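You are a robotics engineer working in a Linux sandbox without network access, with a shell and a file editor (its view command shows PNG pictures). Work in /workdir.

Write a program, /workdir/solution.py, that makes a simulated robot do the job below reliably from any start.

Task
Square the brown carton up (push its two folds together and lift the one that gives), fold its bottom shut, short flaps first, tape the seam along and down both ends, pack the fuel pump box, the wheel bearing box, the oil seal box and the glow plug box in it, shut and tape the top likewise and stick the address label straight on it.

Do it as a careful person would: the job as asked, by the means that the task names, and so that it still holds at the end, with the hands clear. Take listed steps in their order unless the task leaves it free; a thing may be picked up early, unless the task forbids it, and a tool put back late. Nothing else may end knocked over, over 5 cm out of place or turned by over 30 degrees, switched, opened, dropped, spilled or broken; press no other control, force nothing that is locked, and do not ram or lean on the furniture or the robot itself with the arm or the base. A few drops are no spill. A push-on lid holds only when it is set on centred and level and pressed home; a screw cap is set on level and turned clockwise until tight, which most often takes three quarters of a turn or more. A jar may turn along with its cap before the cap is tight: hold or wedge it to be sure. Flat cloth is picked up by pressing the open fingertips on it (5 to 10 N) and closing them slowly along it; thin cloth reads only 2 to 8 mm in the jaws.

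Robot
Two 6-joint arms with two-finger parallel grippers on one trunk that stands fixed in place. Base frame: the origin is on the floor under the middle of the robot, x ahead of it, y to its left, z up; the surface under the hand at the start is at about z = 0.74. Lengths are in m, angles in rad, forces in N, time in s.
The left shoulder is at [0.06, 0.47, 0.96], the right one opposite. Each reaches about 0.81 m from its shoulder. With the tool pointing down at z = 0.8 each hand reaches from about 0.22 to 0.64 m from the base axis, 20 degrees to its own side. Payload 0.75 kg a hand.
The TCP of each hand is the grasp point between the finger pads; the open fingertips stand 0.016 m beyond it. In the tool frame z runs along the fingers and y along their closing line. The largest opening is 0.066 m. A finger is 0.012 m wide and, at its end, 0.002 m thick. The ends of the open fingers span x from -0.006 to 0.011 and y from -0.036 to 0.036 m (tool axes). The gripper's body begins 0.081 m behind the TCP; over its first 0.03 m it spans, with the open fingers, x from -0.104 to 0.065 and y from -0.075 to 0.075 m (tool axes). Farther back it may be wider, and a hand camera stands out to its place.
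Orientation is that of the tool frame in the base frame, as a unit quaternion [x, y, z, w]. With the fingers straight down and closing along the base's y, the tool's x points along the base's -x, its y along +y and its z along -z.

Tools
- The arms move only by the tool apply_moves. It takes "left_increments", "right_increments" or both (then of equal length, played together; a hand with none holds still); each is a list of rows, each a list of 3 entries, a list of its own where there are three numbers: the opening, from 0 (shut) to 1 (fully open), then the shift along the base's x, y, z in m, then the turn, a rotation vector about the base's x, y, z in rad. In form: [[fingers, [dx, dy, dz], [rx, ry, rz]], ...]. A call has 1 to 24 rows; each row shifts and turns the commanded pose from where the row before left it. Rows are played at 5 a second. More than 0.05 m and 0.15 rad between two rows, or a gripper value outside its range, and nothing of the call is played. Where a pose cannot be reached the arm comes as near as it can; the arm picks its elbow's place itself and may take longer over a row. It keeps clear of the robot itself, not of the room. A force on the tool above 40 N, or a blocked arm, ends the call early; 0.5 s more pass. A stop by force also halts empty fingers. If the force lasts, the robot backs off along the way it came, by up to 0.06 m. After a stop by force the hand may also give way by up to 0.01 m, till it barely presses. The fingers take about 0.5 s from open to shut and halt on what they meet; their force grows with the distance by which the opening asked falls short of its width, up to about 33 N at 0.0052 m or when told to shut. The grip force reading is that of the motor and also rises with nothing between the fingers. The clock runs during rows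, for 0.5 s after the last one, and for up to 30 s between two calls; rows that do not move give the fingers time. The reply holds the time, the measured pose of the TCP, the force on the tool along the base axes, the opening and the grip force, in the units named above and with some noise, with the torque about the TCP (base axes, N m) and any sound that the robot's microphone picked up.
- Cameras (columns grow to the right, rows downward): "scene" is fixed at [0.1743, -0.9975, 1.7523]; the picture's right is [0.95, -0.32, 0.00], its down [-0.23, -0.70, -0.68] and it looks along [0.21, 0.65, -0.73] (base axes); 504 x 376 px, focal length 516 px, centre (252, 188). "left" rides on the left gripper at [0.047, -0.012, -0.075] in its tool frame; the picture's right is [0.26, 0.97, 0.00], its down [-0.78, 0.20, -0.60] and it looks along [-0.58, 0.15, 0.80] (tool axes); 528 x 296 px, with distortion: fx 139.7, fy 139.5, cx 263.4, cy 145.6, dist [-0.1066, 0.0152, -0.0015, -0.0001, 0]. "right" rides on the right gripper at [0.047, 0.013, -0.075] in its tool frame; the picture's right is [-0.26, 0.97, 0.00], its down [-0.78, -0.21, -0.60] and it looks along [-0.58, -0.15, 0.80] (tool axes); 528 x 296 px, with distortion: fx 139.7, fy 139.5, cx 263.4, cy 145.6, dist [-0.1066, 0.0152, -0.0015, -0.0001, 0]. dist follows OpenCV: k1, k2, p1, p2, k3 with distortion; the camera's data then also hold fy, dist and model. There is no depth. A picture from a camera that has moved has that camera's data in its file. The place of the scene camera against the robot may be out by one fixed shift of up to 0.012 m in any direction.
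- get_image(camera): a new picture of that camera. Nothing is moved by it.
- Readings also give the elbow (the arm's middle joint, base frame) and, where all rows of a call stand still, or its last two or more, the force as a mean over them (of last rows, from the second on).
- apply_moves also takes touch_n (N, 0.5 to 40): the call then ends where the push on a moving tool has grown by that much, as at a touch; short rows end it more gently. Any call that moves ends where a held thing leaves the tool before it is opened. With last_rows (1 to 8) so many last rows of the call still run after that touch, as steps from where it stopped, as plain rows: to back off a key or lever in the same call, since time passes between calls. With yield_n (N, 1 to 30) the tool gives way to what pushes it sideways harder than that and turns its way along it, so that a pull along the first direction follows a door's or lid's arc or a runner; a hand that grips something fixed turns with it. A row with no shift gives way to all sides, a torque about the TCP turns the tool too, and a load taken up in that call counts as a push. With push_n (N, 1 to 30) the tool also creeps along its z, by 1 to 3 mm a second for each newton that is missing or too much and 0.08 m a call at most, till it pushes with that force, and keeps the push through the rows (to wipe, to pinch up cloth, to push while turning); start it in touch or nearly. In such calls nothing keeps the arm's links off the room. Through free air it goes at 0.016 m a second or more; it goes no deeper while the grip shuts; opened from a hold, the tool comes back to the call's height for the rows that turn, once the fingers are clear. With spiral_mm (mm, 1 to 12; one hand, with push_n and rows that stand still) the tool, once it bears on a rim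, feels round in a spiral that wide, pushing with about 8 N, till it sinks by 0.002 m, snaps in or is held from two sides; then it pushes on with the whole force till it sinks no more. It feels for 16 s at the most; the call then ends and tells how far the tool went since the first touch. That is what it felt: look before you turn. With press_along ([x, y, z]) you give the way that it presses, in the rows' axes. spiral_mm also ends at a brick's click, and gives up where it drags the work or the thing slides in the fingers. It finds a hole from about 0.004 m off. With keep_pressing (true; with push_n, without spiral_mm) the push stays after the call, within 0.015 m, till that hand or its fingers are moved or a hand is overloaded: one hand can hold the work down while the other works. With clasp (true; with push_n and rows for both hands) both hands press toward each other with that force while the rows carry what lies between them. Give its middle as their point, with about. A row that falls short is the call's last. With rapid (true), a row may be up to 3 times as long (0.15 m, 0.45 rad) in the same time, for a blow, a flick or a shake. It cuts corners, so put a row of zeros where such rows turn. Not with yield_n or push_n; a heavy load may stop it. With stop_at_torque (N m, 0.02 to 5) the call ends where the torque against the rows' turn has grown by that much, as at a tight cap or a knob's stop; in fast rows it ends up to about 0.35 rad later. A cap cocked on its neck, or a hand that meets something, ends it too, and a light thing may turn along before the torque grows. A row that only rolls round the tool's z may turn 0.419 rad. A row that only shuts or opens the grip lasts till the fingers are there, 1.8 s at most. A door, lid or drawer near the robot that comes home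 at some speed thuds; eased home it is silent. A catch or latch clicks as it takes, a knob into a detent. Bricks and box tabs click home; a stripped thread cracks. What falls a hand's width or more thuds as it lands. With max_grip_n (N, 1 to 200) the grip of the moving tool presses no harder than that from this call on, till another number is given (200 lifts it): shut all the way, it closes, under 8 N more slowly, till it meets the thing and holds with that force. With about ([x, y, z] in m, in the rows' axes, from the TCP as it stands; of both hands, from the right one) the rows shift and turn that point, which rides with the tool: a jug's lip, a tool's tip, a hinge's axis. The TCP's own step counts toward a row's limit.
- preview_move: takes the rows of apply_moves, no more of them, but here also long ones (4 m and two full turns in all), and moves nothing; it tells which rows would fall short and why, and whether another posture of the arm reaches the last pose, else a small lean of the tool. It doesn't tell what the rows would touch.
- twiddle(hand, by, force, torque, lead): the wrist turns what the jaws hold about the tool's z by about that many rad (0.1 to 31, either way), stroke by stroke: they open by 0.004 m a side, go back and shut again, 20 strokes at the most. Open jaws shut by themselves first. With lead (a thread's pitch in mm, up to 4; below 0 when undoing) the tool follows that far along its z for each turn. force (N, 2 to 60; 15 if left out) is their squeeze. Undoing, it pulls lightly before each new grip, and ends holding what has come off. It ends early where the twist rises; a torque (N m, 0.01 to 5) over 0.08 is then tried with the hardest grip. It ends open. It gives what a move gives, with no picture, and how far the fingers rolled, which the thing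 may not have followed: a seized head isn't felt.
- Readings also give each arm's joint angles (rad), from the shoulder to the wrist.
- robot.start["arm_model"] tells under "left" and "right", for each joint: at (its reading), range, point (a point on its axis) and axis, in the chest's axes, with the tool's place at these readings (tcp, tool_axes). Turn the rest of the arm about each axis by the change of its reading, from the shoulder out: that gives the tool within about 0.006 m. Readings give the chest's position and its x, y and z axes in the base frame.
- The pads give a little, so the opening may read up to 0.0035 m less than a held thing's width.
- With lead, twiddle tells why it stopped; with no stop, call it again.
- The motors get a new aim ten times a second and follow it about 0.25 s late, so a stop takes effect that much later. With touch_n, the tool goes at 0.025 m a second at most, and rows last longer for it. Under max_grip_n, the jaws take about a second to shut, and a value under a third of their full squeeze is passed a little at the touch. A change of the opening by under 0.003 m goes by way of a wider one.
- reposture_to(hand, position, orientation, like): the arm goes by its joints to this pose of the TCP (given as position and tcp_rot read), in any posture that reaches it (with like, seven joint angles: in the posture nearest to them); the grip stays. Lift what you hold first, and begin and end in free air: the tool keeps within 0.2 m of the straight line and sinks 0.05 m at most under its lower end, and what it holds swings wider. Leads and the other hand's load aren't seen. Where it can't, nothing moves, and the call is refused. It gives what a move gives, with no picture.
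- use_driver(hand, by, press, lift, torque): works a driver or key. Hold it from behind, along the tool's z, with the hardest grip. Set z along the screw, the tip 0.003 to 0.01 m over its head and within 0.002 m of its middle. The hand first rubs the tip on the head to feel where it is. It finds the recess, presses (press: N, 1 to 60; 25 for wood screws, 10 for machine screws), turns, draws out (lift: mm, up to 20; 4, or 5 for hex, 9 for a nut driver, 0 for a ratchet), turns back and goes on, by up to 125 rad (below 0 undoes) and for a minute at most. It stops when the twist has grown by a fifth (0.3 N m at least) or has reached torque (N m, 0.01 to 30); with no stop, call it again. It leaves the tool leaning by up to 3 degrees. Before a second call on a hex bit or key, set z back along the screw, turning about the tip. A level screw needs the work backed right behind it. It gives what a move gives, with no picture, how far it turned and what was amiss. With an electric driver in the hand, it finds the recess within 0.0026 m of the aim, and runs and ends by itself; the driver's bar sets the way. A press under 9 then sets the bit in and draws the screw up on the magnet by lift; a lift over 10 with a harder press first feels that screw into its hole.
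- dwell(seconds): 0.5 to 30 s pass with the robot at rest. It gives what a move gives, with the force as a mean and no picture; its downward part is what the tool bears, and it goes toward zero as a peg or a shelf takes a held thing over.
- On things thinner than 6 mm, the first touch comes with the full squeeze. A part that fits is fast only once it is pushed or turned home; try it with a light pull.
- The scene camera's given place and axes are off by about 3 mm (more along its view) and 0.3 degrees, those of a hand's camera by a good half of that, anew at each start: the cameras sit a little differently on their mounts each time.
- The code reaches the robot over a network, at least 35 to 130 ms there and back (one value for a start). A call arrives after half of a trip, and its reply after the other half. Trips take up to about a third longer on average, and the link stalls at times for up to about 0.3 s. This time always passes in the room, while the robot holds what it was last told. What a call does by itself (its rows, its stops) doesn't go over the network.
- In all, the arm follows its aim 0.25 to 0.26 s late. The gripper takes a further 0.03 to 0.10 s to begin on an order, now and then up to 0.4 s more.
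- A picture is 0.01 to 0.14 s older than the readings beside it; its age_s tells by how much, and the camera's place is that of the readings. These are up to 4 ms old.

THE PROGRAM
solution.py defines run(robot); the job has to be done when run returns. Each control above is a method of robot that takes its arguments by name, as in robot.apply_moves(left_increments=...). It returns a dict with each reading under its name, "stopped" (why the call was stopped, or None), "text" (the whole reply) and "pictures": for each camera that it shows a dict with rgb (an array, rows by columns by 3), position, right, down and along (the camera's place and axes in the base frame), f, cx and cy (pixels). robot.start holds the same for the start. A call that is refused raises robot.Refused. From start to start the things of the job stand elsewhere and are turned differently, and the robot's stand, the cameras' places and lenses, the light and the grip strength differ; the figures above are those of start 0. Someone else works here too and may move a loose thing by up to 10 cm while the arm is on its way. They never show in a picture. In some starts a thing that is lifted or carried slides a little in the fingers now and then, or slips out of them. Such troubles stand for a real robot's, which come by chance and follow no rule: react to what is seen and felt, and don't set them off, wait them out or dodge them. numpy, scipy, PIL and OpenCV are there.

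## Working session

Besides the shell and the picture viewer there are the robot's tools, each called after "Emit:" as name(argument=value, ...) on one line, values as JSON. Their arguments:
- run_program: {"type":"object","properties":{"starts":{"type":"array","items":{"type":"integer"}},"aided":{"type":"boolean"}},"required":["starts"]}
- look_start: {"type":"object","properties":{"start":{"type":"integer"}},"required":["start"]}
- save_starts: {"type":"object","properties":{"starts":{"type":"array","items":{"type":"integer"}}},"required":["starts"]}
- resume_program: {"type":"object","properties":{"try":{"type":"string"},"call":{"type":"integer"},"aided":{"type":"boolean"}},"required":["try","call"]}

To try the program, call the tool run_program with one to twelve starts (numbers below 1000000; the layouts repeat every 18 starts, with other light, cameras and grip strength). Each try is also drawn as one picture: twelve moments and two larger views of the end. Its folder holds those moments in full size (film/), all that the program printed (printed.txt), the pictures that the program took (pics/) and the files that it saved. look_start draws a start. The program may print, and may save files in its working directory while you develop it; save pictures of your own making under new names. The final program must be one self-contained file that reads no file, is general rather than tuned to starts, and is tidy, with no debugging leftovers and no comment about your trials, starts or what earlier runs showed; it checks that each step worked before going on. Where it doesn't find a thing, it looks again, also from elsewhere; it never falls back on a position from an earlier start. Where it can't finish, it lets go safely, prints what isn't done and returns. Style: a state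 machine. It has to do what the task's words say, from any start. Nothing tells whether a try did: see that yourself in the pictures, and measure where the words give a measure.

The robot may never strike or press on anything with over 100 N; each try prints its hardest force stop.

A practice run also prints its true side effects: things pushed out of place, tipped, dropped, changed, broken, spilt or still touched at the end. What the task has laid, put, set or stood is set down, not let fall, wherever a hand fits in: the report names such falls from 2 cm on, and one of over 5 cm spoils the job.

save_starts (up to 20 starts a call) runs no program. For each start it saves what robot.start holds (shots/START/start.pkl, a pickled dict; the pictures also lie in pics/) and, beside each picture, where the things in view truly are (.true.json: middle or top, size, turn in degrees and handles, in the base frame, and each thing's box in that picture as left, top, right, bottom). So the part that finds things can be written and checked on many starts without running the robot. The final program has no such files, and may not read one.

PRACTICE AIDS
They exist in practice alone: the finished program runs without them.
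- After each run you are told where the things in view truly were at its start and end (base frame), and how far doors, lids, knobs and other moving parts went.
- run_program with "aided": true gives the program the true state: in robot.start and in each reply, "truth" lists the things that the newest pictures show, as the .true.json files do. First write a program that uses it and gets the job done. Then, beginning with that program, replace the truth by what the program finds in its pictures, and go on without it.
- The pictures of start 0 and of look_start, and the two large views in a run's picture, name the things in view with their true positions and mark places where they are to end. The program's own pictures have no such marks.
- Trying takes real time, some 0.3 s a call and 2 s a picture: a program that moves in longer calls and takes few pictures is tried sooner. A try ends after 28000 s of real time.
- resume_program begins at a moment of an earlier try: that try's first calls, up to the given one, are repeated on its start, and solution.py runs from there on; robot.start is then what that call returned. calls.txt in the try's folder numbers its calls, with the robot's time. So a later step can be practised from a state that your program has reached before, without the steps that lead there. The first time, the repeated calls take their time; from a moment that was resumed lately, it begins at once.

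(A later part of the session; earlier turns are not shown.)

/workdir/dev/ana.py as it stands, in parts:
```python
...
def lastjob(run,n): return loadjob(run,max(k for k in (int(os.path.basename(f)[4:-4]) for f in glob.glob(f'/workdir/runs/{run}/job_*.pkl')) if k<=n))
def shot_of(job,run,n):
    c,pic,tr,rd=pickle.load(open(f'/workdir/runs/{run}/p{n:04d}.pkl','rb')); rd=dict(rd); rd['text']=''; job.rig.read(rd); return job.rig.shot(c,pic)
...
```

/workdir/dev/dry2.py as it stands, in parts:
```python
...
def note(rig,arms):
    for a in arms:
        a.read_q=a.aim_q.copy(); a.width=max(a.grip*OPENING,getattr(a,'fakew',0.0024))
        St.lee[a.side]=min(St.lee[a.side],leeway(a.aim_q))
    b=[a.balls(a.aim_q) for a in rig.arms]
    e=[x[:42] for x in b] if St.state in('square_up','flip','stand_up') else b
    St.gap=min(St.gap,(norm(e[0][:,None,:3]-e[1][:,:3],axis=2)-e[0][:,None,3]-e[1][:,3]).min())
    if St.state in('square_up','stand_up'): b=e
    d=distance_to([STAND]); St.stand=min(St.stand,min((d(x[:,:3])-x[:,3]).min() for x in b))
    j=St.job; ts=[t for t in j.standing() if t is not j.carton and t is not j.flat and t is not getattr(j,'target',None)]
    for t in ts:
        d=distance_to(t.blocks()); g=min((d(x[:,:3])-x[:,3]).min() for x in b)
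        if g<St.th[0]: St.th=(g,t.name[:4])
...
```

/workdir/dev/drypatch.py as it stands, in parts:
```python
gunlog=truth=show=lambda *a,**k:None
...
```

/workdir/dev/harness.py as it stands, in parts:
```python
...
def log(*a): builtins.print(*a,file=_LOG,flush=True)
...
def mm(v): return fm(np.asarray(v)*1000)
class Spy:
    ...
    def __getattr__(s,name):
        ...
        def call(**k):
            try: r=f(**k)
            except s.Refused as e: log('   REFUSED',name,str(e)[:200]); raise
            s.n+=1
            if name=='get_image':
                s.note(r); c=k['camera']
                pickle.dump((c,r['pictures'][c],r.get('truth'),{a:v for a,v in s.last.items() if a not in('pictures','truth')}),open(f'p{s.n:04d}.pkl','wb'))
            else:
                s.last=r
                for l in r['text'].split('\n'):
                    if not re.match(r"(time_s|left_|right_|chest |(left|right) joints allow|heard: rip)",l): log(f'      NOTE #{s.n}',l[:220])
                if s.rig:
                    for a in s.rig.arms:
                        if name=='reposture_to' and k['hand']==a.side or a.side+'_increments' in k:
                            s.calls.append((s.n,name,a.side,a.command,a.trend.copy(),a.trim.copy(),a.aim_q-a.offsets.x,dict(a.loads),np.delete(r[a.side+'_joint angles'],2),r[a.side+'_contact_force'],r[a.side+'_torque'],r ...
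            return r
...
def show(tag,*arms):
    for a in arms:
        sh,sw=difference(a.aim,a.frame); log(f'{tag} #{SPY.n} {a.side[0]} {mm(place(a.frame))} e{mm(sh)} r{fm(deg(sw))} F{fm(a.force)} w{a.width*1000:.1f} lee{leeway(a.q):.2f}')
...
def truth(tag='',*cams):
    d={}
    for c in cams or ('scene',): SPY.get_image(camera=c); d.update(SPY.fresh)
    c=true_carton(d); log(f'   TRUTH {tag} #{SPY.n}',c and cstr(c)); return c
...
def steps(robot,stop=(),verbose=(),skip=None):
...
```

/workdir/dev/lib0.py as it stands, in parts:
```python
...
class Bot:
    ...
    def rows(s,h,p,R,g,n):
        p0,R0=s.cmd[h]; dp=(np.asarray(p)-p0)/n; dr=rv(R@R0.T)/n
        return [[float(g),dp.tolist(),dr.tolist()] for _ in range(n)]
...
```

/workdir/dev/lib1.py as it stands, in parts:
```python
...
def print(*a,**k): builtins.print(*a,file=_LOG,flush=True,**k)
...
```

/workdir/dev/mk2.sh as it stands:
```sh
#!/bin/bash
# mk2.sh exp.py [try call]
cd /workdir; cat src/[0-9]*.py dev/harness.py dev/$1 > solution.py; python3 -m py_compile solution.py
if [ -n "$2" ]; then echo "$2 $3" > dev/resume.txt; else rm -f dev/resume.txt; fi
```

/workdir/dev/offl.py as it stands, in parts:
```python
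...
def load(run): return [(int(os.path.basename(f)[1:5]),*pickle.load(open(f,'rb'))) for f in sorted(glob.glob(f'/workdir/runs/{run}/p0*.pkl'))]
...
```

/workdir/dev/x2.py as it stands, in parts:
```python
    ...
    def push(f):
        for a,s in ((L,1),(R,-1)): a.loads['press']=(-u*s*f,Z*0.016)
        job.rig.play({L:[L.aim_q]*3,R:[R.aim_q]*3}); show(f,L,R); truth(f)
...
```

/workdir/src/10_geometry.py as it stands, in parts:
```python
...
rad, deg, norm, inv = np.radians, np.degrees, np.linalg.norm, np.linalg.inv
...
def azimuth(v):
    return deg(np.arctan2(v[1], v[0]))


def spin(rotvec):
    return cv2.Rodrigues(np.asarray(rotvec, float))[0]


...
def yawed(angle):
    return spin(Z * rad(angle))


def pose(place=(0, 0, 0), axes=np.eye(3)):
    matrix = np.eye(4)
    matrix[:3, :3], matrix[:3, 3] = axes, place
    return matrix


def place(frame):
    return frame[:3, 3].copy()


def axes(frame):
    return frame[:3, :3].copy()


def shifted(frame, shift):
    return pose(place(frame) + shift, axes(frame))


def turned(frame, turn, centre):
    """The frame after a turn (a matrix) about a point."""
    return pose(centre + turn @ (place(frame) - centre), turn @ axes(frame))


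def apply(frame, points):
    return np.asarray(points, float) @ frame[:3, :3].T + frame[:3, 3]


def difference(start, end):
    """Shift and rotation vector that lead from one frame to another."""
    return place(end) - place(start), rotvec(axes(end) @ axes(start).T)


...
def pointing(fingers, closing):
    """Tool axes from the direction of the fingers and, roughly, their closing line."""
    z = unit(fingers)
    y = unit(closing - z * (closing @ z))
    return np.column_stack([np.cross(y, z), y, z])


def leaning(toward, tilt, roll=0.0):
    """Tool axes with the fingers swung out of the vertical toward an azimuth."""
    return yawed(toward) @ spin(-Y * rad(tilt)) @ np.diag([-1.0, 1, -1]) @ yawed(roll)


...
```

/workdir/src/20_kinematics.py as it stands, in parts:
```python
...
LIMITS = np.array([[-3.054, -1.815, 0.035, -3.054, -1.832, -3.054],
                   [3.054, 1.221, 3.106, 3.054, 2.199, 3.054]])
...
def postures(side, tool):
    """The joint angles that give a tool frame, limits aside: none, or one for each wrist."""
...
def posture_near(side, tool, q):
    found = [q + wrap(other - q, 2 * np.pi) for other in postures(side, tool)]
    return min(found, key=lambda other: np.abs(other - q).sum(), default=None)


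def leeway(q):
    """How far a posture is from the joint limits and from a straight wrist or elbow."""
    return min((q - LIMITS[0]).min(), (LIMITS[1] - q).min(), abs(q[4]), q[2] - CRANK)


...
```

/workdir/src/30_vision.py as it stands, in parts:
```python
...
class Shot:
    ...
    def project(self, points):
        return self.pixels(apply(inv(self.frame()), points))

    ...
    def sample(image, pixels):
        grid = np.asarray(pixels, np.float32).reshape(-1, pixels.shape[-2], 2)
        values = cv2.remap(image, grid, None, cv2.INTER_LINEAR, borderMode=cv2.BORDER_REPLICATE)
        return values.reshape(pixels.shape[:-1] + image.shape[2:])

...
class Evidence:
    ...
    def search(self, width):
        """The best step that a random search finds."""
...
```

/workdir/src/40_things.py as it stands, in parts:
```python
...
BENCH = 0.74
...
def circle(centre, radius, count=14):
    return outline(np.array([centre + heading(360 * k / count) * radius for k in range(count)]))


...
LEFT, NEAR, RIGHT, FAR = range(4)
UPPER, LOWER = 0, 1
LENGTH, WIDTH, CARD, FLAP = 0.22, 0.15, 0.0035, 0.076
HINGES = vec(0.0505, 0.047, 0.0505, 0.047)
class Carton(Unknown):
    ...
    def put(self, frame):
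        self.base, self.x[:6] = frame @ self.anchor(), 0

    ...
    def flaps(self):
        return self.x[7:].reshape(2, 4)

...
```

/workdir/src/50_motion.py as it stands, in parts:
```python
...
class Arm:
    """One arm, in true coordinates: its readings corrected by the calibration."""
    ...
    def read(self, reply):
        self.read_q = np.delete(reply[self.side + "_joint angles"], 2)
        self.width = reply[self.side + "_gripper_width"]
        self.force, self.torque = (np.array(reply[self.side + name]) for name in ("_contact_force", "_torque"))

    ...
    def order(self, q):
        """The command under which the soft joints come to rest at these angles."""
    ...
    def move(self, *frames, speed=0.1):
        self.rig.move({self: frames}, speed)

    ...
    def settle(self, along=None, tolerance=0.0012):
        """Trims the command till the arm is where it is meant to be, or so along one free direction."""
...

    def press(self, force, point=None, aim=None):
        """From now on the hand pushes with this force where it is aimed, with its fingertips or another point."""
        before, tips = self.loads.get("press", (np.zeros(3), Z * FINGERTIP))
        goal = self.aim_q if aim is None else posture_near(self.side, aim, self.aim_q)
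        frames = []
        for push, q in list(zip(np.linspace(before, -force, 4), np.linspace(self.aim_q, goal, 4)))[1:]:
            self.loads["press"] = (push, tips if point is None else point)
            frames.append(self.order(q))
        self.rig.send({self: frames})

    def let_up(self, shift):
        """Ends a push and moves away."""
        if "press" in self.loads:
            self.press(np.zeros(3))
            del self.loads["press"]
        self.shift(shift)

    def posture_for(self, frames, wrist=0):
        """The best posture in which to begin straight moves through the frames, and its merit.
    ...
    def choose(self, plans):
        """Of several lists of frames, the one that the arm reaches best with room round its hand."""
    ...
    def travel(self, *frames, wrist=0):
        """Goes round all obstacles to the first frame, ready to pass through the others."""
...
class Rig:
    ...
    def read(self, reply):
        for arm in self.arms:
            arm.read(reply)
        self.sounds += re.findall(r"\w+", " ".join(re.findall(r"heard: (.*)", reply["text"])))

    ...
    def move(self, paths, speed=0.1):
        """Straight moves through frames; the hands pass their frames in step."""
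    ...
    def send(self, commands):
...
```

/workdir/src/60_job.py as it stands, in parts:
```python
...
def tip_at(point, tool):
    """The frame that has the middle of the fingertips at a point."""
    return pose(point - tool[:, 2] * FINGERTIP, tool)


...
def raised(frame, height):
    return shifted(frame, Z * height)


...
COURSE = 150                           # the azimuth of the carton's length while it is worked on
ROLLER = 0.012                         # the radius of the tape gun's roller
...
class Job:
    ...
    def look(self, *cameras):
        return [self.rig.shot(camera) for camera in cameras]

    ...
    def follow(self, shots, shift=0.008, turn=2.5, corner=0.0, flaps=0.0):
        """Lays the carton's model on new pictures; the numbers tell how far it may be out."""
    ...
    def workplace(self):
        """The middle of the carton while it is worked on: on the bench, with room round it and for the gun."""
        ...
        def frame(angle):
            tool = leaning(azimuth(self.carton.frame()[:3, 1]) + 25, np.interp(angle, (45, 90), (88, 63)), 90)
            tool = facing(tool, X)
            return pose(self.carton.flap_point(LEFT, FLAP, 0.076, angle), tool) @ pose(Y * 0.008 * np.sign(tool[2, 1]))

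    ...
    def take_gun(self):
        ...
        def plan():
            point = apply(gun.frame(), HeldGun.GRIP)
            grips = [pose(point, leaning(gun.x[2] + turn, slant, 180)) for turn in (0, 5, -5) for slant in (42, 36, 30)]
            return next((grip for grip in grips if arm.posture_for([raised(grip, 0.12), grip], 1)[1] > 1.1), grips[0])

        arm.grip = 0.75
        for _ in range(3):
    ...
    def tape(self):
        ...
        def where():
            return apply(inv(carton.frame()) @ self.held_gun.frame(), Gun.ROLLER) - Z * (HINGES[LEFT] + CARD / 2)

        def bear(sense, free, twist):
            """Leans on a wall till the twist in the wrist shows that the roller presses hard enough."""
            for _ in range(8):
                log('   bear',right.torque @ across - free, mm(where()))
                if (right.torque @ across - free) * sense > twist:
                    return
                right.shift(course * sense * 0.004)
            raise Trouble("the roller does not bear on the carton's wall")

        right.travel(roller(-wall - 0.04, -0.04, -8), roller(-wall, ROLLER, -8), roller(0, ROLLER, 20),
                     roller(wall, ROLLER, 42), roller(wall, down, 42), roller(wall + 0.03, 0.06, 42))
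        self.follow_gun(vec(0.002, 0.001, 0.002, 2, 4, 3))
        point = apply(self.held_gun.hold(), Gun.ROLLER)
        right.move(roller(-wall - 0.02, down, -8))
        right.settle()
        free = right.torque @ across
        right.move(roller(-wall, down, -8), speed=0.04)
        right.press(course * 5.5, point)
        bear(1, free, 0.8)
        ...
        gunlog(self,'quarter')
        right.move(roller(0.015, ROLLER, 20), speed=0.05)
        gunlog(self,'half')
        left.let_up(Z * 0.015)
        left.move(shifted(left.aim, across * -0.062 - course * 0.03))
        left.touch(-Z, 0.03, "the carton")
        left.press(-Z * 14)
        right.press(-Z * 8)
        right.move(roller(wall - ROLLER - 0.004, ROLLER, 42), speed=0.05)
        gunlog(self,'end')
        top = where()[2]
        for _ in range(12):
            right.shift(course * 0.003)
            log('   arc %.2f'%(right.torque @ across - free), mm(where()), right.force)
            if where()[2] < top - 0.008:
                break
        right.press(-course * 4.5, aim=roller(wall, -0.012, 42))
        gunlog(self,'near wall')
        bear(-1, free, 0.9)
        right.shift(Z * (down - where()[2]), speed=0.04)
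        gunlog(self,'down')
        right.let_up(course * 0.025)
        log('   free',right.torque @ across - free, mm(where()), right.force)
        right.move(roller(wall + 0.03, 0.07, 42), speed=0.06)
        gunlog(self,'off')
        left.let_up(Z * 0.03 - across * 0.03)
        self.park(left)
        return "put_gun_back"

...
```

View /workdir/v/a.png

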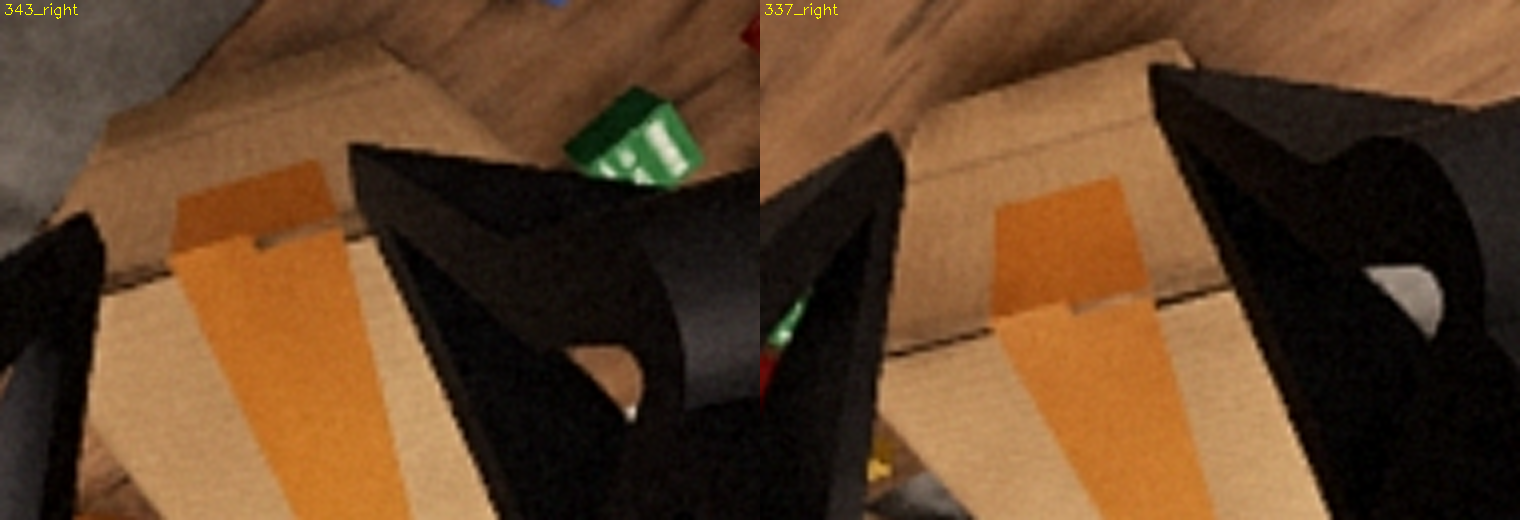

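```bash
cd /workdir; ls runs/073_start4/*.pkl | tail -8; cat > dev/unwrap.py <<'EOF'
# unwrap.py run n... : the carton's FAR wall, top and NEAR wall laid flat (1 px = 0.5 mm), from pictures n
exec(open('/workdir/dev/ana.py').read())
class SP: pass
SPY=SP()
run=sys.argv[1]; rows=[]
for n in map(int,sys.argv[2:]):
    job=lastjob(run,n); sh=shot_of(job,run,n); tr=pickle.load(open(f'/workdir/runs/{run}/p{n:04d}.pkl','rb'))[2]
    c=job.carton; f=c.frame(); e=LENGTH/2+CARD; top=HINGES[0]+CARD/2
    s,y=np.meshgrid(np.arange(-e-0.105,e+0.105,0.0005),np.arange(-0.08,0.08,0.0005))
    P=apply(f,np.dstack([np.clip(s,-e,e),y,top-np.maximum(np.abs(s)-e,0)]))
    im=sh.sample(sh.rgb,sh.project(P))[...,::-1].copy()
    for k in (-e-0.05,-e,e,e+0.05): x=int((k+e+0.105)/0.0005); im[::6,x]=(255,255,0)
    im[160,::6]=(255,255,0); rows.append(im)
cv2.imwrite('/workdir/v/a.png',np.vstack(rows))
EOF
python3 dev/unwrap.py 073_start4 $(ls runs/073_start4/p0*.pkl | tail -4 | head -3 | sed 's/.*p0*//;s/.pkl//')
```

```text
runs/073_start4/p0278.pkl
runs/073_start4/p0279.pkl
runs/073_start4/p0296.pkl
runs/073_start4/p0297.pkl
runs/073_start4/p0301.pkl
runs/073_start4/p0303.pkl
runs/073_start4/p0306.pkl
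runs/073_start4/p0307.pklTraceback (most recent call last):
  File "/workdir/dev/unwrap.py", line 6, in <module>
    for n in map(int,sys.argv[2:]):
             ~~~^^^^^^^^^^^^^^^^^^
ValueError: invalid literal for int() with base 10: 'kl'
```

View /workdir/v/a.png

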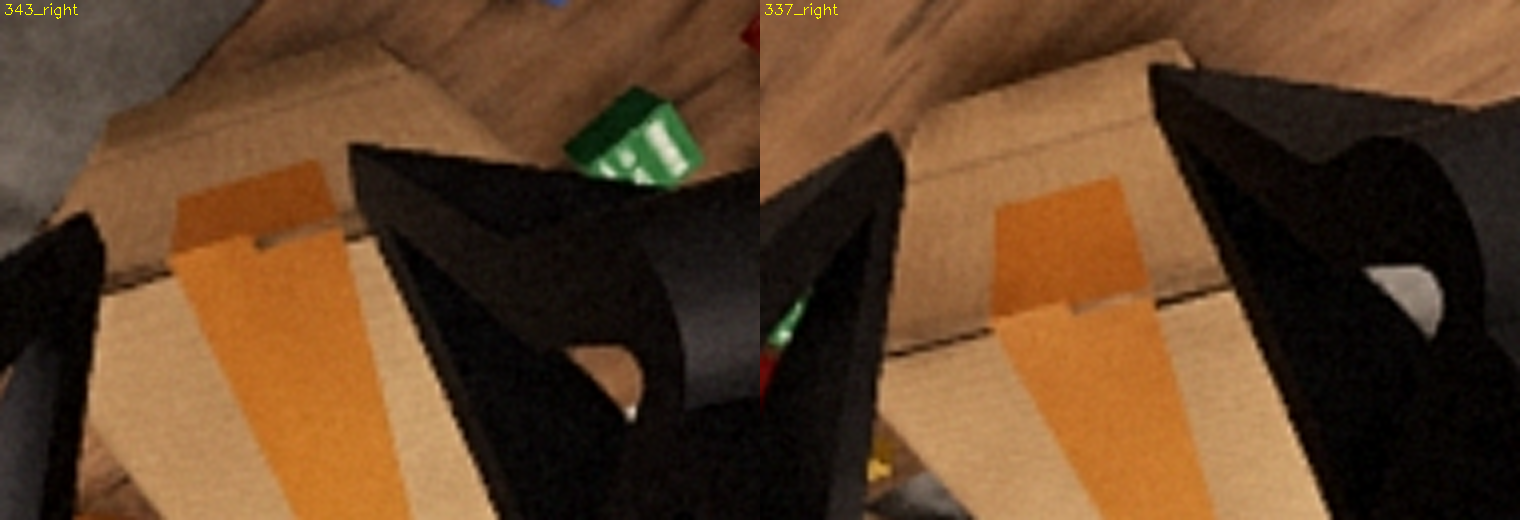

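```bash
cd /workdir; python3 dev/unwrap.py 073_start4 301 303 306
```

```text
(no output)
```

View /workdir/v/a.png

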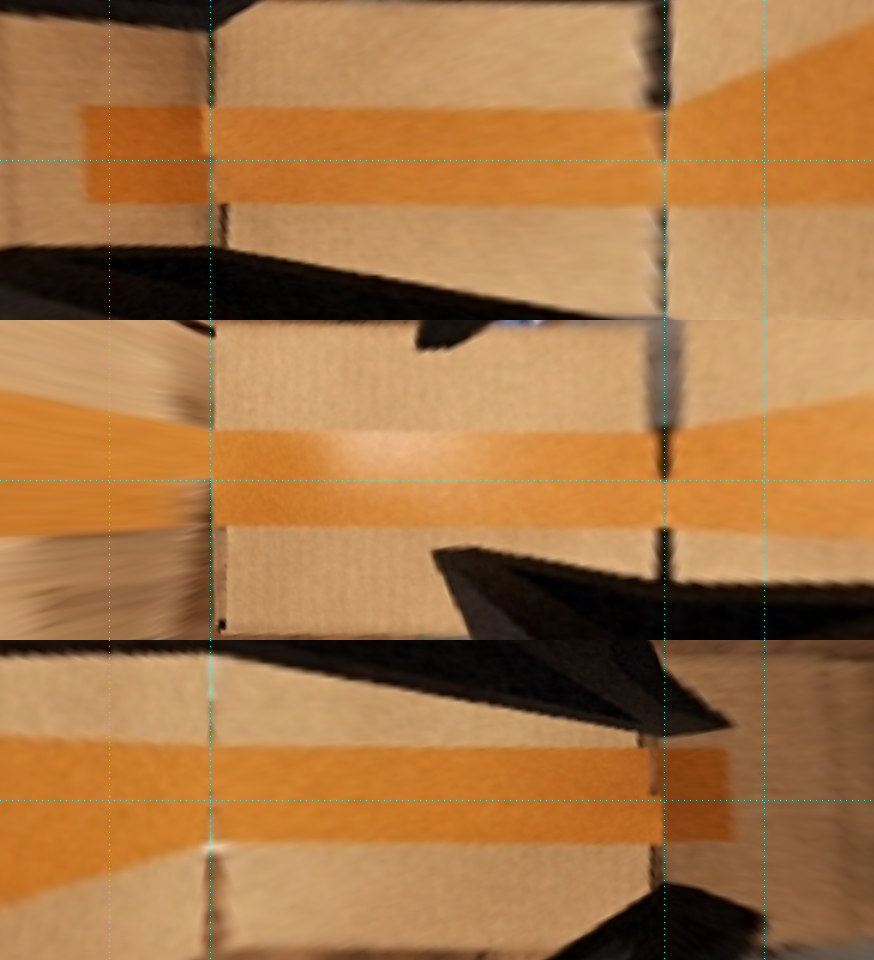

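```bash
cd /workdir; ls runs/068_start4/p0*.pkl | tr '\n' ' ' | cut -c1-900; cat > dev/a1.py <<'EOF'
exec(open('/workdir/dev/ana.py').read())
rows=[]
for run,n in (('073_start4',296),('068_start4',190),('068_start4',204),('073_start4',209)):
    job=lastjob(run,n+3) ; sh=shot_of(job,run,n)
    f=job.held_gun.frame() if n in(204,209) else job.gun.frame()
    x,y=np.meshgrid(np.arange(-0.04,0.2,0.0005),np.arange(0.09,-0.09,-0.0005))
    P=apply(f,np.dstack([x,y,x*0+0.04])); im=sh.sample(sh.rgb,sh.project(P))[...,::-1].copy()
    im=(255*(im/255.)**0.6).astype(np.uint8)
    im[::40,::4]=(255,255,0); im[::4,::40]=(255,255,0); cv2.circle(im,(int((0.142+0.04)/0.0005),int((0.09+0.051)/0.0005)),24,(0,255,0),1)
    rows.append(im)
cv2.imwrite('/workdir/v/a.png',np.vstack([np.hstack(rows[:2]),np.hstack(rows[2:])]))
EOF
python3 dev/a1.py
```

```text
runs/068_start4/p0163.pkl runs/068_start4/p0164.pkl runs/068_start4/p0165.pkl runs/068_start4/p0172.pkl runs/068_start4/p0175.pkl runs/068_start4/p0178.pkl runs/068_start4/p0185.pkl runs/068_start4/p0186.pkl runs/068_start4/p0187.pkl runs/068_start4/p0190.pkl runs/068_start4/p0191.pkl runs/068_start4/p0204.pkl runs/068_start4/p0205.pkl runs/068_start4/p0206.pkl runs/068_start4/p0209.pkl runs/068_start4/p0210.pkl runs/068_start4/p0211.pkl runs/068_start4/p0214.pkl runs/068_start4/p0215.pkl runs/068_start4/p0217.pkl runs/068_start4/p0218.pkl runs/068_start4/p0220.pkl runs/068_start4/p0221.pkl runs/068_start4/p0223.pkl runs/068_start4/p0224.pkl runs/068_start4/p0232.pkl runs/068_start4/p0233.pkl runs/068_start4/p0234.pkl Traceback (most recent call last):
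  File "/workdir/dev/a1.py", line 4, in <module>
    job=lastjob(run,n+3) ; sh=shot_of(job,run,n)
  File "<string>", line 9, in lastjob
ValueError: max() iterable argument is empty
```

View /workdir/v/a.png

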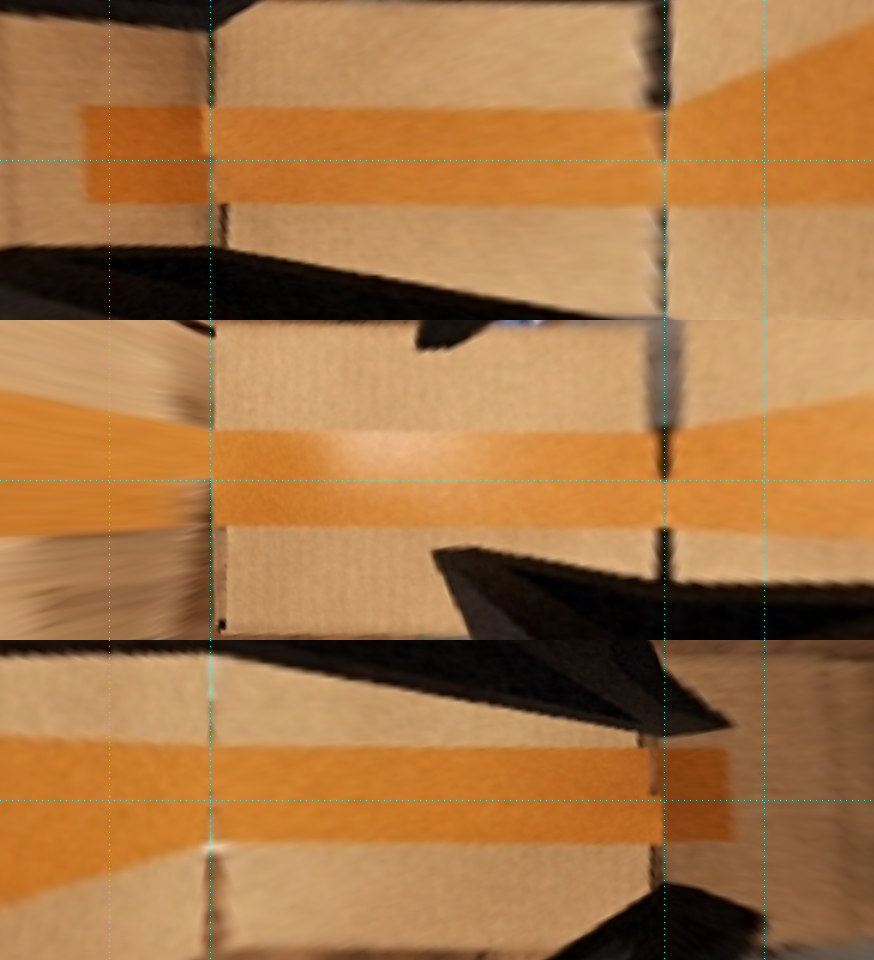

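```bash
cd /workdir; rm v/a.png; sed -i "s/('073_start4',209)/('068_start4',209)/" dev/a1.py; python3 dev/a1.py
```

```text
(no output)
```

View /workdir/v/a.png

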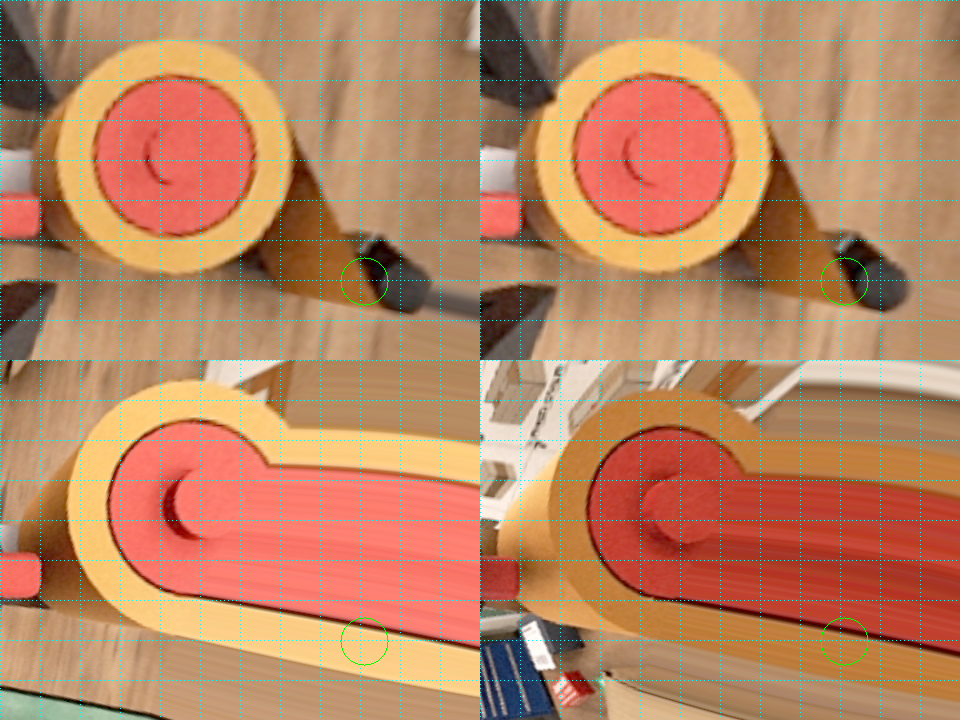

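```bash
cd /workdir; python3 - <<'EOF'
p='src/50_motion.py'; s=open(p).read()
s=s.replace('''    def press(self, force, point=None, aim=None):
        """From now on the hand pushes with this force where it is aimed, with its fingertips or another point."""
''','''    def press(self, force, point=None, aim=None):
        """From now on the hand pushes with this force where it is aimed, with its fingertips or another point."""
        self.rig.send({self: self.pressing(force, point, aim)})

    def pressing(self, force, point=None, aim=None):
        """The commands that build up a push."""
''').replace('''            frames.append(self.order(q))
        self.rig.send({self: frames})
''','''            frames.append(self.order(q))
        return frames
''')
open(p,'w').write(s)
p='src/60_job.py'; s=open(p).read()
s=s.replace("roller(wall, ROLLER, 42), roller(wall, down, 42), roller(wall + 0.03, 0.06, 42))","roller(wall, ROLLER, 56), roller(wall, down, 56), roller(wall + 0.02, 0.06, 36))")
a=s.index("        right.move(roller(wall - ROLLER - 0.004, ROLLER, 42)"); b=s.index("        left.let_up(Z * 0.03 - across * 0.03)")
s=s[:a]+'''        right.move(roller(wall - ROLLER - 0.004, ROLLER, 56), speed=0.05)
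        gunlog(self,'end')
        top, twist = where()[2], right.torque @ across
        for _ in range(12):
            right.shift(course * 0.003)
            log('   arc %.2f'%(right.torque @ across - free), mm(where()), right.force)
            if where()[2] < top - 0.007 or right.torque @ across < twist - 0.5:
                break
        right.press(-course * 5.5, aim=roller(wall, -0.01, 56))
        gunlog(self,'near wall')
        bear(-1, free, 0.85)
        right.shift(Z * (down + 0.01), speed=0.04)
        gunlog(self,'down')
        right.move(turned(right.aim, spin(across * rad(-20)), apply(right.aim, point)))
        gunlog(self,'cut')
        right.let_up(course * 0.025)
        log('   free',right.torque @ across - free, mm(where()), right.force)
        right.move(roller(wall + 0.02, 0.06, 36), speed=0.06)
        gunlog(self,'off')
'''+s[b:]
s+='''

    # -------- turning over

    def turn_over(self):
        """Clasps the carton between the fingertips of both hands and rolls it over onto its bottom."""
        carton, left, right = self.carton, self.left, self.right
        start, pivot = carton.frame(), Z * -0.03
        across, height = start[:3, 1], HINGES[LEFT] + CARD / 2
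        goal = pose(self.workplace() + Z * (BENCH + height), yawed(COURSE))
        first, last = start @ pose(pivot), goal @ pose(-pivot)
        shares = np.r_[0, np.linspace(0, 1, 13), 1]
        lifts = np.r_[0, np.full(13, 0.105), -0.003]
        shift, swing = difference(first, last)
        spots = [pose(place(first) + shift * share + Z * lift, spin(swing * share) @ axes(first))
                 for share, lift in zip(shares, lifts)]

        def rolling(sense, camera):
            tools = [spin(Y * sense * np.pi * share) @ spin(X * rad(20 - 40 * share)) @ pointing(-Y, X * camera)
                     for share in shares]
            return [spot @ tip_at(Y * (WIDTH / 2 + CARD + 0.002), tool) for spot, tool in zip(spots, tools)]

        def pivoting(turn, tilt, roll):
            tool = leaning(azimuth(across) + turn, tilt, roll)
            return [tip_at(apply(spot, Y * -(WIDTH / 2 + CARD + 0.002)), tool) for spot in spots]

        ways = {right: right.choose([rolling(*how) for how in product((1, -1), (1, -1))]),
                left: left.choose([pivoting(*how) for how in product((15, 30, 45), (55, 70, 85), (0, 90, -90))])}
        inward = {left: across, right: -across}
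        left.grip, right.grip = 0.0, 1.0
        for arm, way in ways.items():
            arm.travel(shifted(way[0], inward[arm] * -0.03), *way)
            arm.move(shifted(way[0], inward[arm] * -0.008))
            arm.settle()
        self.rig.move({arm: way[:1] for arm, way in ways.items()})
        self.rig.send({arm: arm.pressing(inward[arm] * 7) for arm in ways})
        show('clasped',left,right); truth('clasped')
        self.rig.move({arm: way[1:2] for arm, way in ways.items()}, speed=0.07)
        show('lifted',left,right); truth('lifted')
        self.rig.move({arm: way[2:8] for arm, way in ways.items()})
        show('half',left,right); truth('half')
        self.rig.move({arm: way[8:-1] for arm, way in ways.items()})
        show('rolled',left,right); truth('rolled')
        self.rig.move({arm: way[-1:] for arm, way in ways.items()}, speed=0.05)
        show('down',left,right); truth('down')
        self.rig.send({arm: arm.pressing(np.zeros(3)) for arm in ways})
        self.rig.move({arm: [shifted(arm.aim, inward[arm] * -0.035 + Z * 0.01)] for arm in ways})
        carton.x[6:] = 180 - carton.x[6], *carton.flaps[LOWER, [LEFT, FAR, RIGHT, NEAR]], 90, 90, 90, 90
        carton.put(goal)
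        self.flipped = True
        for arm in ways:
            arm.let_up(inward[arm] * -0.01 + Z * 0.06)
        self.follow(self.look("right", "left", "scene"), shift=0.012, turn=4, corner=1.5, flaps=3)
        return "spread"
'''
open(p,'w').write(s)
EOF
cat dev/drypatch.py
```

```text
gunlog=truth=show=lambda *a,**k:None
fit=lambda *a,**k:None
_f=Arm.fingers
def _fingers(s,o):
    s.fakew={'take_gun':0.0216}.get(St.state,0.0024) if s.side=='right' else 0.0024; _f(s,o)
Arm.fingers=_fingers
if os.environ.get('Q'):
    _t=Arm.travel
    def _travel(s,*f,**k):
        g=s.posture_for(f,k.get('wrist',0))
        if St.state in os.environ['Q'].split(','): print('  travel',St.state,s.side,fm(s.aim_q,2),'->',g[0] is not None and fm(g[0],2),f'{g[1]:.2f}',mm(place(f[0])))
        return _t(s,*f,**k)
    Arm.travel=_travel
```

```bash
cd /workdir; cat >> dev/drypatch.py <<'EOF'
log=lambda *a,**k:None
def _torque(s):
    f,p=s.loads.get('press',(np.zeros(3),np.zeros(3))); return np.cross(axes(s.aim)@p,f)*1.3
Arm.torque=property(_torque,lambda s,v:None)
EOF
sed -i "s/'square_up','flip','stand_up'/'square_up','turn_over','stand_up'/" dev/dry2.py
time (python3 dev/dry2.py 0 1 2 3 4 5 6 7 8 > /tmp/d1.txt & python3 dev/dry2.py 9 10 11 12 13 14 15 16 17 > /tmp/d2.txt; wait); cat /tmp/d1.txt /tmp/d2.txt | grep -E "edge|tape|turn_over|put_gun|!!" | cut -c1-150
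```

```text
0 edge 0.297:  at (413,-208) flat (451,-298)
   take_gun: lee 1.00 0.47 arms 126 stand 85 tape -2 rep 0 rows 33
   tape: lee 0.14 0.54 arms 1 stand 78 leaf 101 rep 1 rows 185
   !! turn_over: the right arm does not reach [ 0.35 -0.32  0.84] line 1596
1 edge 0.249:  at (388,-202) flat (455,-202)
   take_gun: lee 1.00 0.37 arms 121 stand 85 tape -2 rep 0 rows 34
   tape: lee 0.22 0.41 arms 1 stand 55 leaf 71 rep 1 rows 187
   !! turn_over: the right arm does not reach [ 0.33 -0.31  0.84] line 1596
2 edge 0.306:  at (422,-202) flat (466,-266)
   take_gun: lee 1.00 0.41 arms 125 stand 85 tape -2 rep 0 rows 33
   tape: lee 0.16 0.48 arms 1 stand 85 leaf 74 rep 1 rows 187
   !! turn_over: the right arm does not reach [ 0.36 -0.31  0.84] line 1596
3 edge 0.297:  at (413,-202) flat (461,-216)
   take_gun: lee 1.00 0.32 arms 117 stand 85 tape -2 rep 0 rows 36
   tape: lee 0.14 0.35 arms 1 stand 78 leaf 39 rep 1 rows 187
   !! turn_over: the right arm does not reach [ 0.35 -0.31  0.84] line 1596
4 edge 0.294:  at (413,-222) flat (475,-252)
   take_gun: lee 1.00 0.45 arms 123 stand 85 tape -2 rep 0 rows 33
   tape: lee 0.14 0.51 arms 1 stand 78 leaf 108 rep 1 rows 186
   !! turn_over: the right arm does not reach [ 0.35 -0.33  0.84] line 1596
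5 edge 0.243:  at (382,-208) flat (455,-302)
   take_gun: lee 1.00 0.49 arms 128 stand 74 tape -2 rep 0 rows 33
   tape: lee 0.21 0.52 arms 1 stand 50 leaf 72 rep 1 rows 184
   !! turn_over: the right arm does not reach [ 0.32 -0.32  0.84] line 1596
6 edge 0.291:  at (408,-202) flat (485,-227)
   take_gun: lee 1.00 0.11 arms 126 stand 85 tape -2 rep 0 rows 43
   tape: lee 0.14 0.21 arms 1 stand 73 leaf 109 rep 2 rows 173
   !! turn_over: the right arm does not reach [ 0.35 -0.31  0.84] line 1596
7 edge 0.249:  at (388,-202) flat (444,-190)
   take_gun: lee 1.00 0.16 arms 128 stand 85 tape -3 rep 1 rows 40
   tape: lee 0.21 0.20 arms 1 stand 55 leaf 130 rep 1 rows 179
   !! turn_over: the right arm does not reach [ 0.33 -0.31  0.84] line 1596
8 edge 0.243:  at (388,-202) flat (454,-179)
   take_gun: lee 1.00 0.12 arms 112 stand 85 tape -2 rep 0 rows 36
   tape: lee 0.21 0.15 arms 1 stand 55 leaf 45 rep 1 rows 193
   !! turn_over: the right arm does not reach [ 0.33 -0.31  0.84] line 1596
9 edge 0.198:  at (372,-202) flat (447,-224)
   take_gun: lee 1.00 0.53 arms 130 stand 50 tape -2 rep 0 rows 33
   tape: lee 0.19 0.66 arms 1 stand 41 leaf 45 rep 1 rows 182
   !! turn_over: the right arm does not reach [ 0.31 -0.31  0.84] line 1596
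10 edge 0.246: 
   !! take_gun: the right arm does not reach [ 0.45 -0.57  0.87] line 1447
11 edge 0.243:  at (388,-202) flat (455,-202)
   take_gun: lee 1.00 0.33 arms 120 stand 65 tape -2 rep 0 rows 36
   tape: lee 0.21 0.36 arms 1 stand 55 leaf 96 rep 1 rows 183
   !! turn_over: the right arm does not reach [ 0.33 -0.31  0.84] line 1596
12 edge 0.198: 
   take_gun: lee 1.00 0.32 arms 119 stand 57 tape -2 rep 0 rows 37
   tape: lee 0.23 0.30 arms 1 stand 14 leaf 36 rep 1 rows 183
   !! turn_over: the right arm does not reach [ 0.28 -0.3   0.84] line 1596
13 edge 0.288:  at (402,-202) flat (475,-202)
   take_gun: lee 1.00 0.31 arms 120 stand 85 tape -2 rep 0 rows 35
   tape: lee 0.24 0.34 arms 1 stand 68 leaf 99 rep 1 rows 185
   !! turn_over: the right arm does not reach [ 0.34 -0.31  0.84] line 1596
14 edge 0.261:  at (388,-202) flat (444,-184)
   take_gun: lee 1.00 0.24 arms 114 stand 69 tape -2 rep 0 rows 38
   tape: lee 0.21 0.27 arms 1 stand 55 leaf 62 rep 1 rows 183
   !! turn_over: the right arm does not reach [ 0.33 -0.31  0.84] line 1596
15 edge 0.249:  at (388,-202) flat (450,-179)
   take_gun: lee 1.00 0.30 arms 118 stand 85 tape -2 rep 0 rows 36
   tape: lee 0.21 0.33 arms 1 stand 55 leaf 34 rep 1 rows 185
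   !! turn_over: the right arm does not reach [ 0.33 -0.31  0.84] line 1596
16 edge 0.288:  at (402,-202) flat (475,-152)
   take_gun: lee 1.00 0.33 arms 118 stand 85 tape -2 rep 0 rows 37
   tape: lee 0.23 0.36 arms 1 stand 68 leaf 113 rep 1 rows 185
   !! turn_over: the right arm does not reach [ 0.34 -0.31  0.84] line 1596
17 edge 0.243:  at (388,-202) flat (453,-195)
   take_gun: lee 1.00 0.11 arms 124 stand 85 tape -3 rep 1 rows 45
   tape: lee 0.21 0.23 arms 1 stand 55 leaf 119 rep 1 rows 173
   !! turn_over: the right arm does not reach [ 0.33 -0.31  0.84] line 1596
real	0m39.245s
user	1m16.560s
sys	0m0.101s
```

```bash
cd /workdir; cat > dev/a1.py <<'EOF'
exec(open('/workdir/dev/ana.py').read())
np.set_printoptions(precision=2,suppress=True)
for c in ((0.413,-0.222),(0.372,-0.202),(0.35,-0.19)):
 for tilt in (20,10):
  for cam in (1,):
    spot=pose((*c,0.836),yawed(150))
    for k in (0,1):
        q=None; print(c,tilt,'wrist',k)
        for sh,lift in ((0,0),(0,.105),(.25,.105),(.5,.105),(.75,.105),(1,.105),(1,-.015)):
            tool=spin(Y*np.pi*sh)@spin(X*rad(tilt-2*tilt*sh))@pointing(-Y,X*cam)
            f=raised(spot,lift)@tip_at(Y*0.08,tool)
            q=postures('right',f)[k] if q is None else posture_near('right',f,q)
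            if sh in(0,.5,1): print('   ',sh,lift,q,'%.2f'%leeway(q))
print(LIMITS)
EOF
python3 dev/a1.py | head -52; Q=take_gun python3 dev/dry2.py 10; python3 - <<'EOF'
import json,glob
for f in glob.glob('/workdir/shots/10/pics/*scene*.true.json'):
    for t in json.load(open(f)) if isinstance(json.load(open(f)),list) else json.load(open(f))['things']:
        if 'gun' in t['name']: print(t)
EOF
```

```text
(0.413, -0.222) 20 wrist 0
    0 0 [ 0.01  0.43  2.61  2.07  1.17 -3.04] 0.01
    0 0.105 [ 0.01 -0.06  2.6   1.82  0.98 -2.52] 0.50
    0.5 0.105 [-0.04  0.27  2.65  2.04  1.47 -4.51] -1.46
    1 0.105 [ 0.01 -0.06  2.6   1.82  0.98 -5.66] -2.61
    1 -0.015 [ 0.01  0.5   2.59  2.09  1.2  -6.24] -3.18
(0.413, -0.222) 20 wrist 1
    0 0 [ 0.01  0.43  2.61 -1.07 -1.17  0.1 ] 0.50
    0 0.105 [ 0.01 -0.06  2.6  -1.32 -0.98  0.62] 0.50
    0.5 0.105 [-0.04  0.27  2.65 -1.1  -1.47 -1.37] 0.37
    1 0.105 [ 0.01 -0.06  2.6  -1.32 -0.98 -2.52] 0.50
    1 -0.015 [ 0.01  0.5   2.59 -1.05 -1.2  -3.1 ] -0.04
(0.413, -0.222) 10 wrist 0
    0 0 [-0.03  0.6   2.58  2.07  1.42  3.1 ] -0.05
    0 0.105 [-0.03  0.09  2.64  1.97  1.22  3.53] -0.47
    0.5 0.105 [-0.04  0.27  2.65  2.04  1.47  1.77] 0.46
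    1 0.105 [-0.03  0.09  2.64  1.97  1.22  0.38] 0.47
    1 -0.015 [-0.03  0.67  2.56  2.08  1.44 -0.08] 0.55
(0.413, -0.222) 10 wrist 1
    0 0 [-0.03  0.6   2.58 -1.07 -1.42 -0.04] 0.42
    0 0.105 [-0.03  0.09  2.64 -1.18 -1.22  0.38] 0.47
    0.5 0.105 [-0.04  0.27  2.65 -1.1  -1.47 -1.37] 0.37
    1 0.105 [-0.03  0.09  2.64 -1.18 -1.22 -2.76] 0.30
    1 -0.015 [-0.03  0.67  2.56 -1.06 -1.44 -3.22] -0.17
(0.372, -0.202) 20 wrist 0
    0 0 [0.13 0.42 2.74 2.23 1.23 3.13] -0.07
    0 0.105 [ 0.13 -0.17  2.73  1.95  0.93  3.71] -0.66
    0.5 0.105 [0.07 0.23 2.79 2.16 1.5  1.68] 0.32
    1 0.105 [ 0.13 -0.17  2.73  1.95  0.93  0.57] 0.37
    1 -0.015 [ 0.13  0.5   2.72  2.25  1.27 -0.07] 0.38
(0.372, -0.202) 20 wrist 1
    0 0 [ 0.13  0.42  2.74 -0.91 -1.23 -0.01] 0.37
    0 0.105 [ 0.13 -0.17  2.73 -1.2  -0.93  0.57] 0.37
    0.5 0.105 [ 0.07  0.23  2.79 -0.98 -1.5  -1.47] 0.32
    1 0.105 [ 0.13 -0.17  2.73 -1.2  -0.93 -2.57] 0.37
    1 -0.015 [ 0.13  0.5   2.72 -0.89 -1.27 -3.21] -0.16
(0.372, -0.202) 10 wrist 0
    0 0 [0.09 0.63 2.71 2.2  1.51 2.98] 0.07
    0 0.105 [0.09 0.01 2.78 2.1  1.2  3.45] -0.40
    0.5 0.105 [0.07 0.23 2.79 2.16 1.5  1.68] 0.32
    1 0.105 [0.09 0.01 2.78 2.1  1.2  0.31] 0.33
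    1 -0.015 [ 0.09  0.71  2.68  2.2   1.54 -0.2 ] 0.42
(0.372, -0.202) 10 wrist 1
    0 0 [ 0.09  0.63  2.71 -0.94 -1.51 -0.16] 0.32
    0 0.105 [ 0.09  0.01  2.78 -1.04 -1.2   0.31] 0.33
    0.5 0.105 [ 0.07  0.23  2.79 -0.98 -1.5  -1.47] 0.32
    1 0.105 [ 0.09  0.01  2.78 -1.04 -1.2  -2.83] 0.22
    1 -0.015 [ 0.09  0.71  2.68 -0.94 -1.54 -3.35] -0.29
(0.35, -0.19) 20 wrist 0
    0 0 [0.23 0.42 2.8  2.35 1.28 3.08] -0.02
    0 0.105 [ 0.23 -0.24  2.8   2.04  0.88  3.69] -0.63
    0.5 0.105 [0.17 0.22 2.86 2.26 1.53 1.63] 0.25
  travel take_gun right (0.55,0.26,1.26,-0.07,1.75,1.06) -> (-0.23,0.09,2.38,-2.65,0.07,-0.45) -0.01 (454,-568,869)
10 edge 0.246: 
   take_flap: lee 0.07 0.17 arms 75 stand 66 whee 10 rep 1 rows 80 at (382,-218) flat (534,-256)
   !! take_gun: the right arm does not reach [ 0.45 -0.57  0.87] line 1447
```

```bash
cd /workdir; python3 - <<'EOF'
p='src/60_job.py'; s=open(p).read()
s=s.replace('''        def rolling(sense, camera):
            tools = [spin(Y * sense * np.pi * share) @ spin(X * rad(20 - 40 * share)) @ pointing(-Y, X * camera)
                     for share in shares]''','''        def rolling(sense, camera):
            tools = [spin(Y * sense * rad(180 * share - 25)) @ spin(X * rad(20 - 40 * share)) @ pointing(-Y, X * camera)
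                     for share in shares]''')
s=s.replace('''            grips = [pose(point, leaning(gun.x[2] + turn, slant, 180)) for turn in (0, 5, -5) for slant in (42, 36, 30)]
            return next((grip for grip in grips if arm.posture_for([raised(grip, 0.12), grip], 1)[1] > 1.1), grips[0])
''','''            grips = [pose(point, leaning(gun.x[2] + turn, slant, 180))
                     for turn in (0, 5, -5, 10, -10) for slant in (42, 36, 30, 24)]
            return max(grips, key=lambda grip: min(arm.posture_for([raised(grip, 0.12), grip], 1)[1], 1.1))
''')
open(p,'w').write(s)
EOF
cat > dev/dryall.sh <<'EOF'
#!/bin/bash
cd /workdir; python3 dev/dry2.py $V 0 1 2 3 4 5 6 7 8 > /tmp/d1.txt 2>&1 & python3 dev/dry2.py $V 9 10 11 12 13 14 15 16 17 > /tmp/d2.txt 2>&1; wait; cat /tmp/d1.txt /tmp/d2.txt > /tmp/d.txt
python3 - "$1" <<'PY'
import re,sys
out=''
for l in open('/tmp/d.txt'):
    if ' edge ' in l: out+='\n'+l.split()[0]+':'
    elif re.search(sys.argv[1]+'|!!|Error',l): out+=' '+re.sub(r' rows \d+.*| at \(.*','',l.strip())+' |'
print(out)
PY
EOF
chmod +x dev/dryall.sh; V=-v dev/dryall.sh turn_over
```

```text
0: turn_over: lee 0.20 0.42 arms 161 stand 64 whee 30 rep 1 |
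1: turn_over: lee 0.26 0.34 arms 161 stand 39 tape 31 rep 0 |
2: turn_over: lee 0.19 0.46 arms 161 stand 74 oil  28 rep 1 |
3: turn_over: lee 0.21 0.42 arms 161 stand 64 whee 27 rep 1 |
4: turn_over: lee 0.16 0.42 arms 161 stand 64 whee 19 rep 1 |
5: turn_over: lee 0.19 0.32 arms 160 stand 34 tape 36 rep 0 |
6: turn_over: lee 0.22 0.18 arms 161 stand 53 oil  17 rep 2 |
7: turn_over: lee 0.26 0.20 arms 161 stand 39 glow 29 rep 0 |
8: turn_over: lee 0.26 0.27 arms 161 stand 39 tape 39 rep 0 |
9: turn_over: lee 0.28 0.28 arms 161 stand 24 oil  14 rep 0 |
10: turn_over: lee 0.16 0.17 arms 160 stand 34 oil  43 rep 0 |
11: turn_over: lee 0.26 0.34 arms 161 stand 39 tape 42 rep 0 |
12: turn_over: lee 0.34 0.17 arms 160 stand -11 tape 33 rep 0 |
13: turn_over: lee 0.23 0.39 arms 161 stand 54 tape 34 rep 1 |
14: turn_over: lee 0.26 0.34 arms 161 stand 39 tape 27 rep 0 |
15: turn_over: lee 0.26 0.34 arms 161 stand 39 oil  28 rep 0 |
16: turn_over: lee 0.23 0.39 arms 161 stand 54 oil  25 rep 1 |
17: turn_over: lee 0.26 0.21 arms 161 stand 39 tape 43 rep 0 |
```

```bash
cd /workdir; cat > dev/x3.py <<'EOF'
def run(robot): steps(robot,verbose=())
EOF
sed -i 's/|heard: rip)"/)"/' dev/harness.py; dev/mk2.sh x3.py 068_start4 206
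```

```text
(no output)
```

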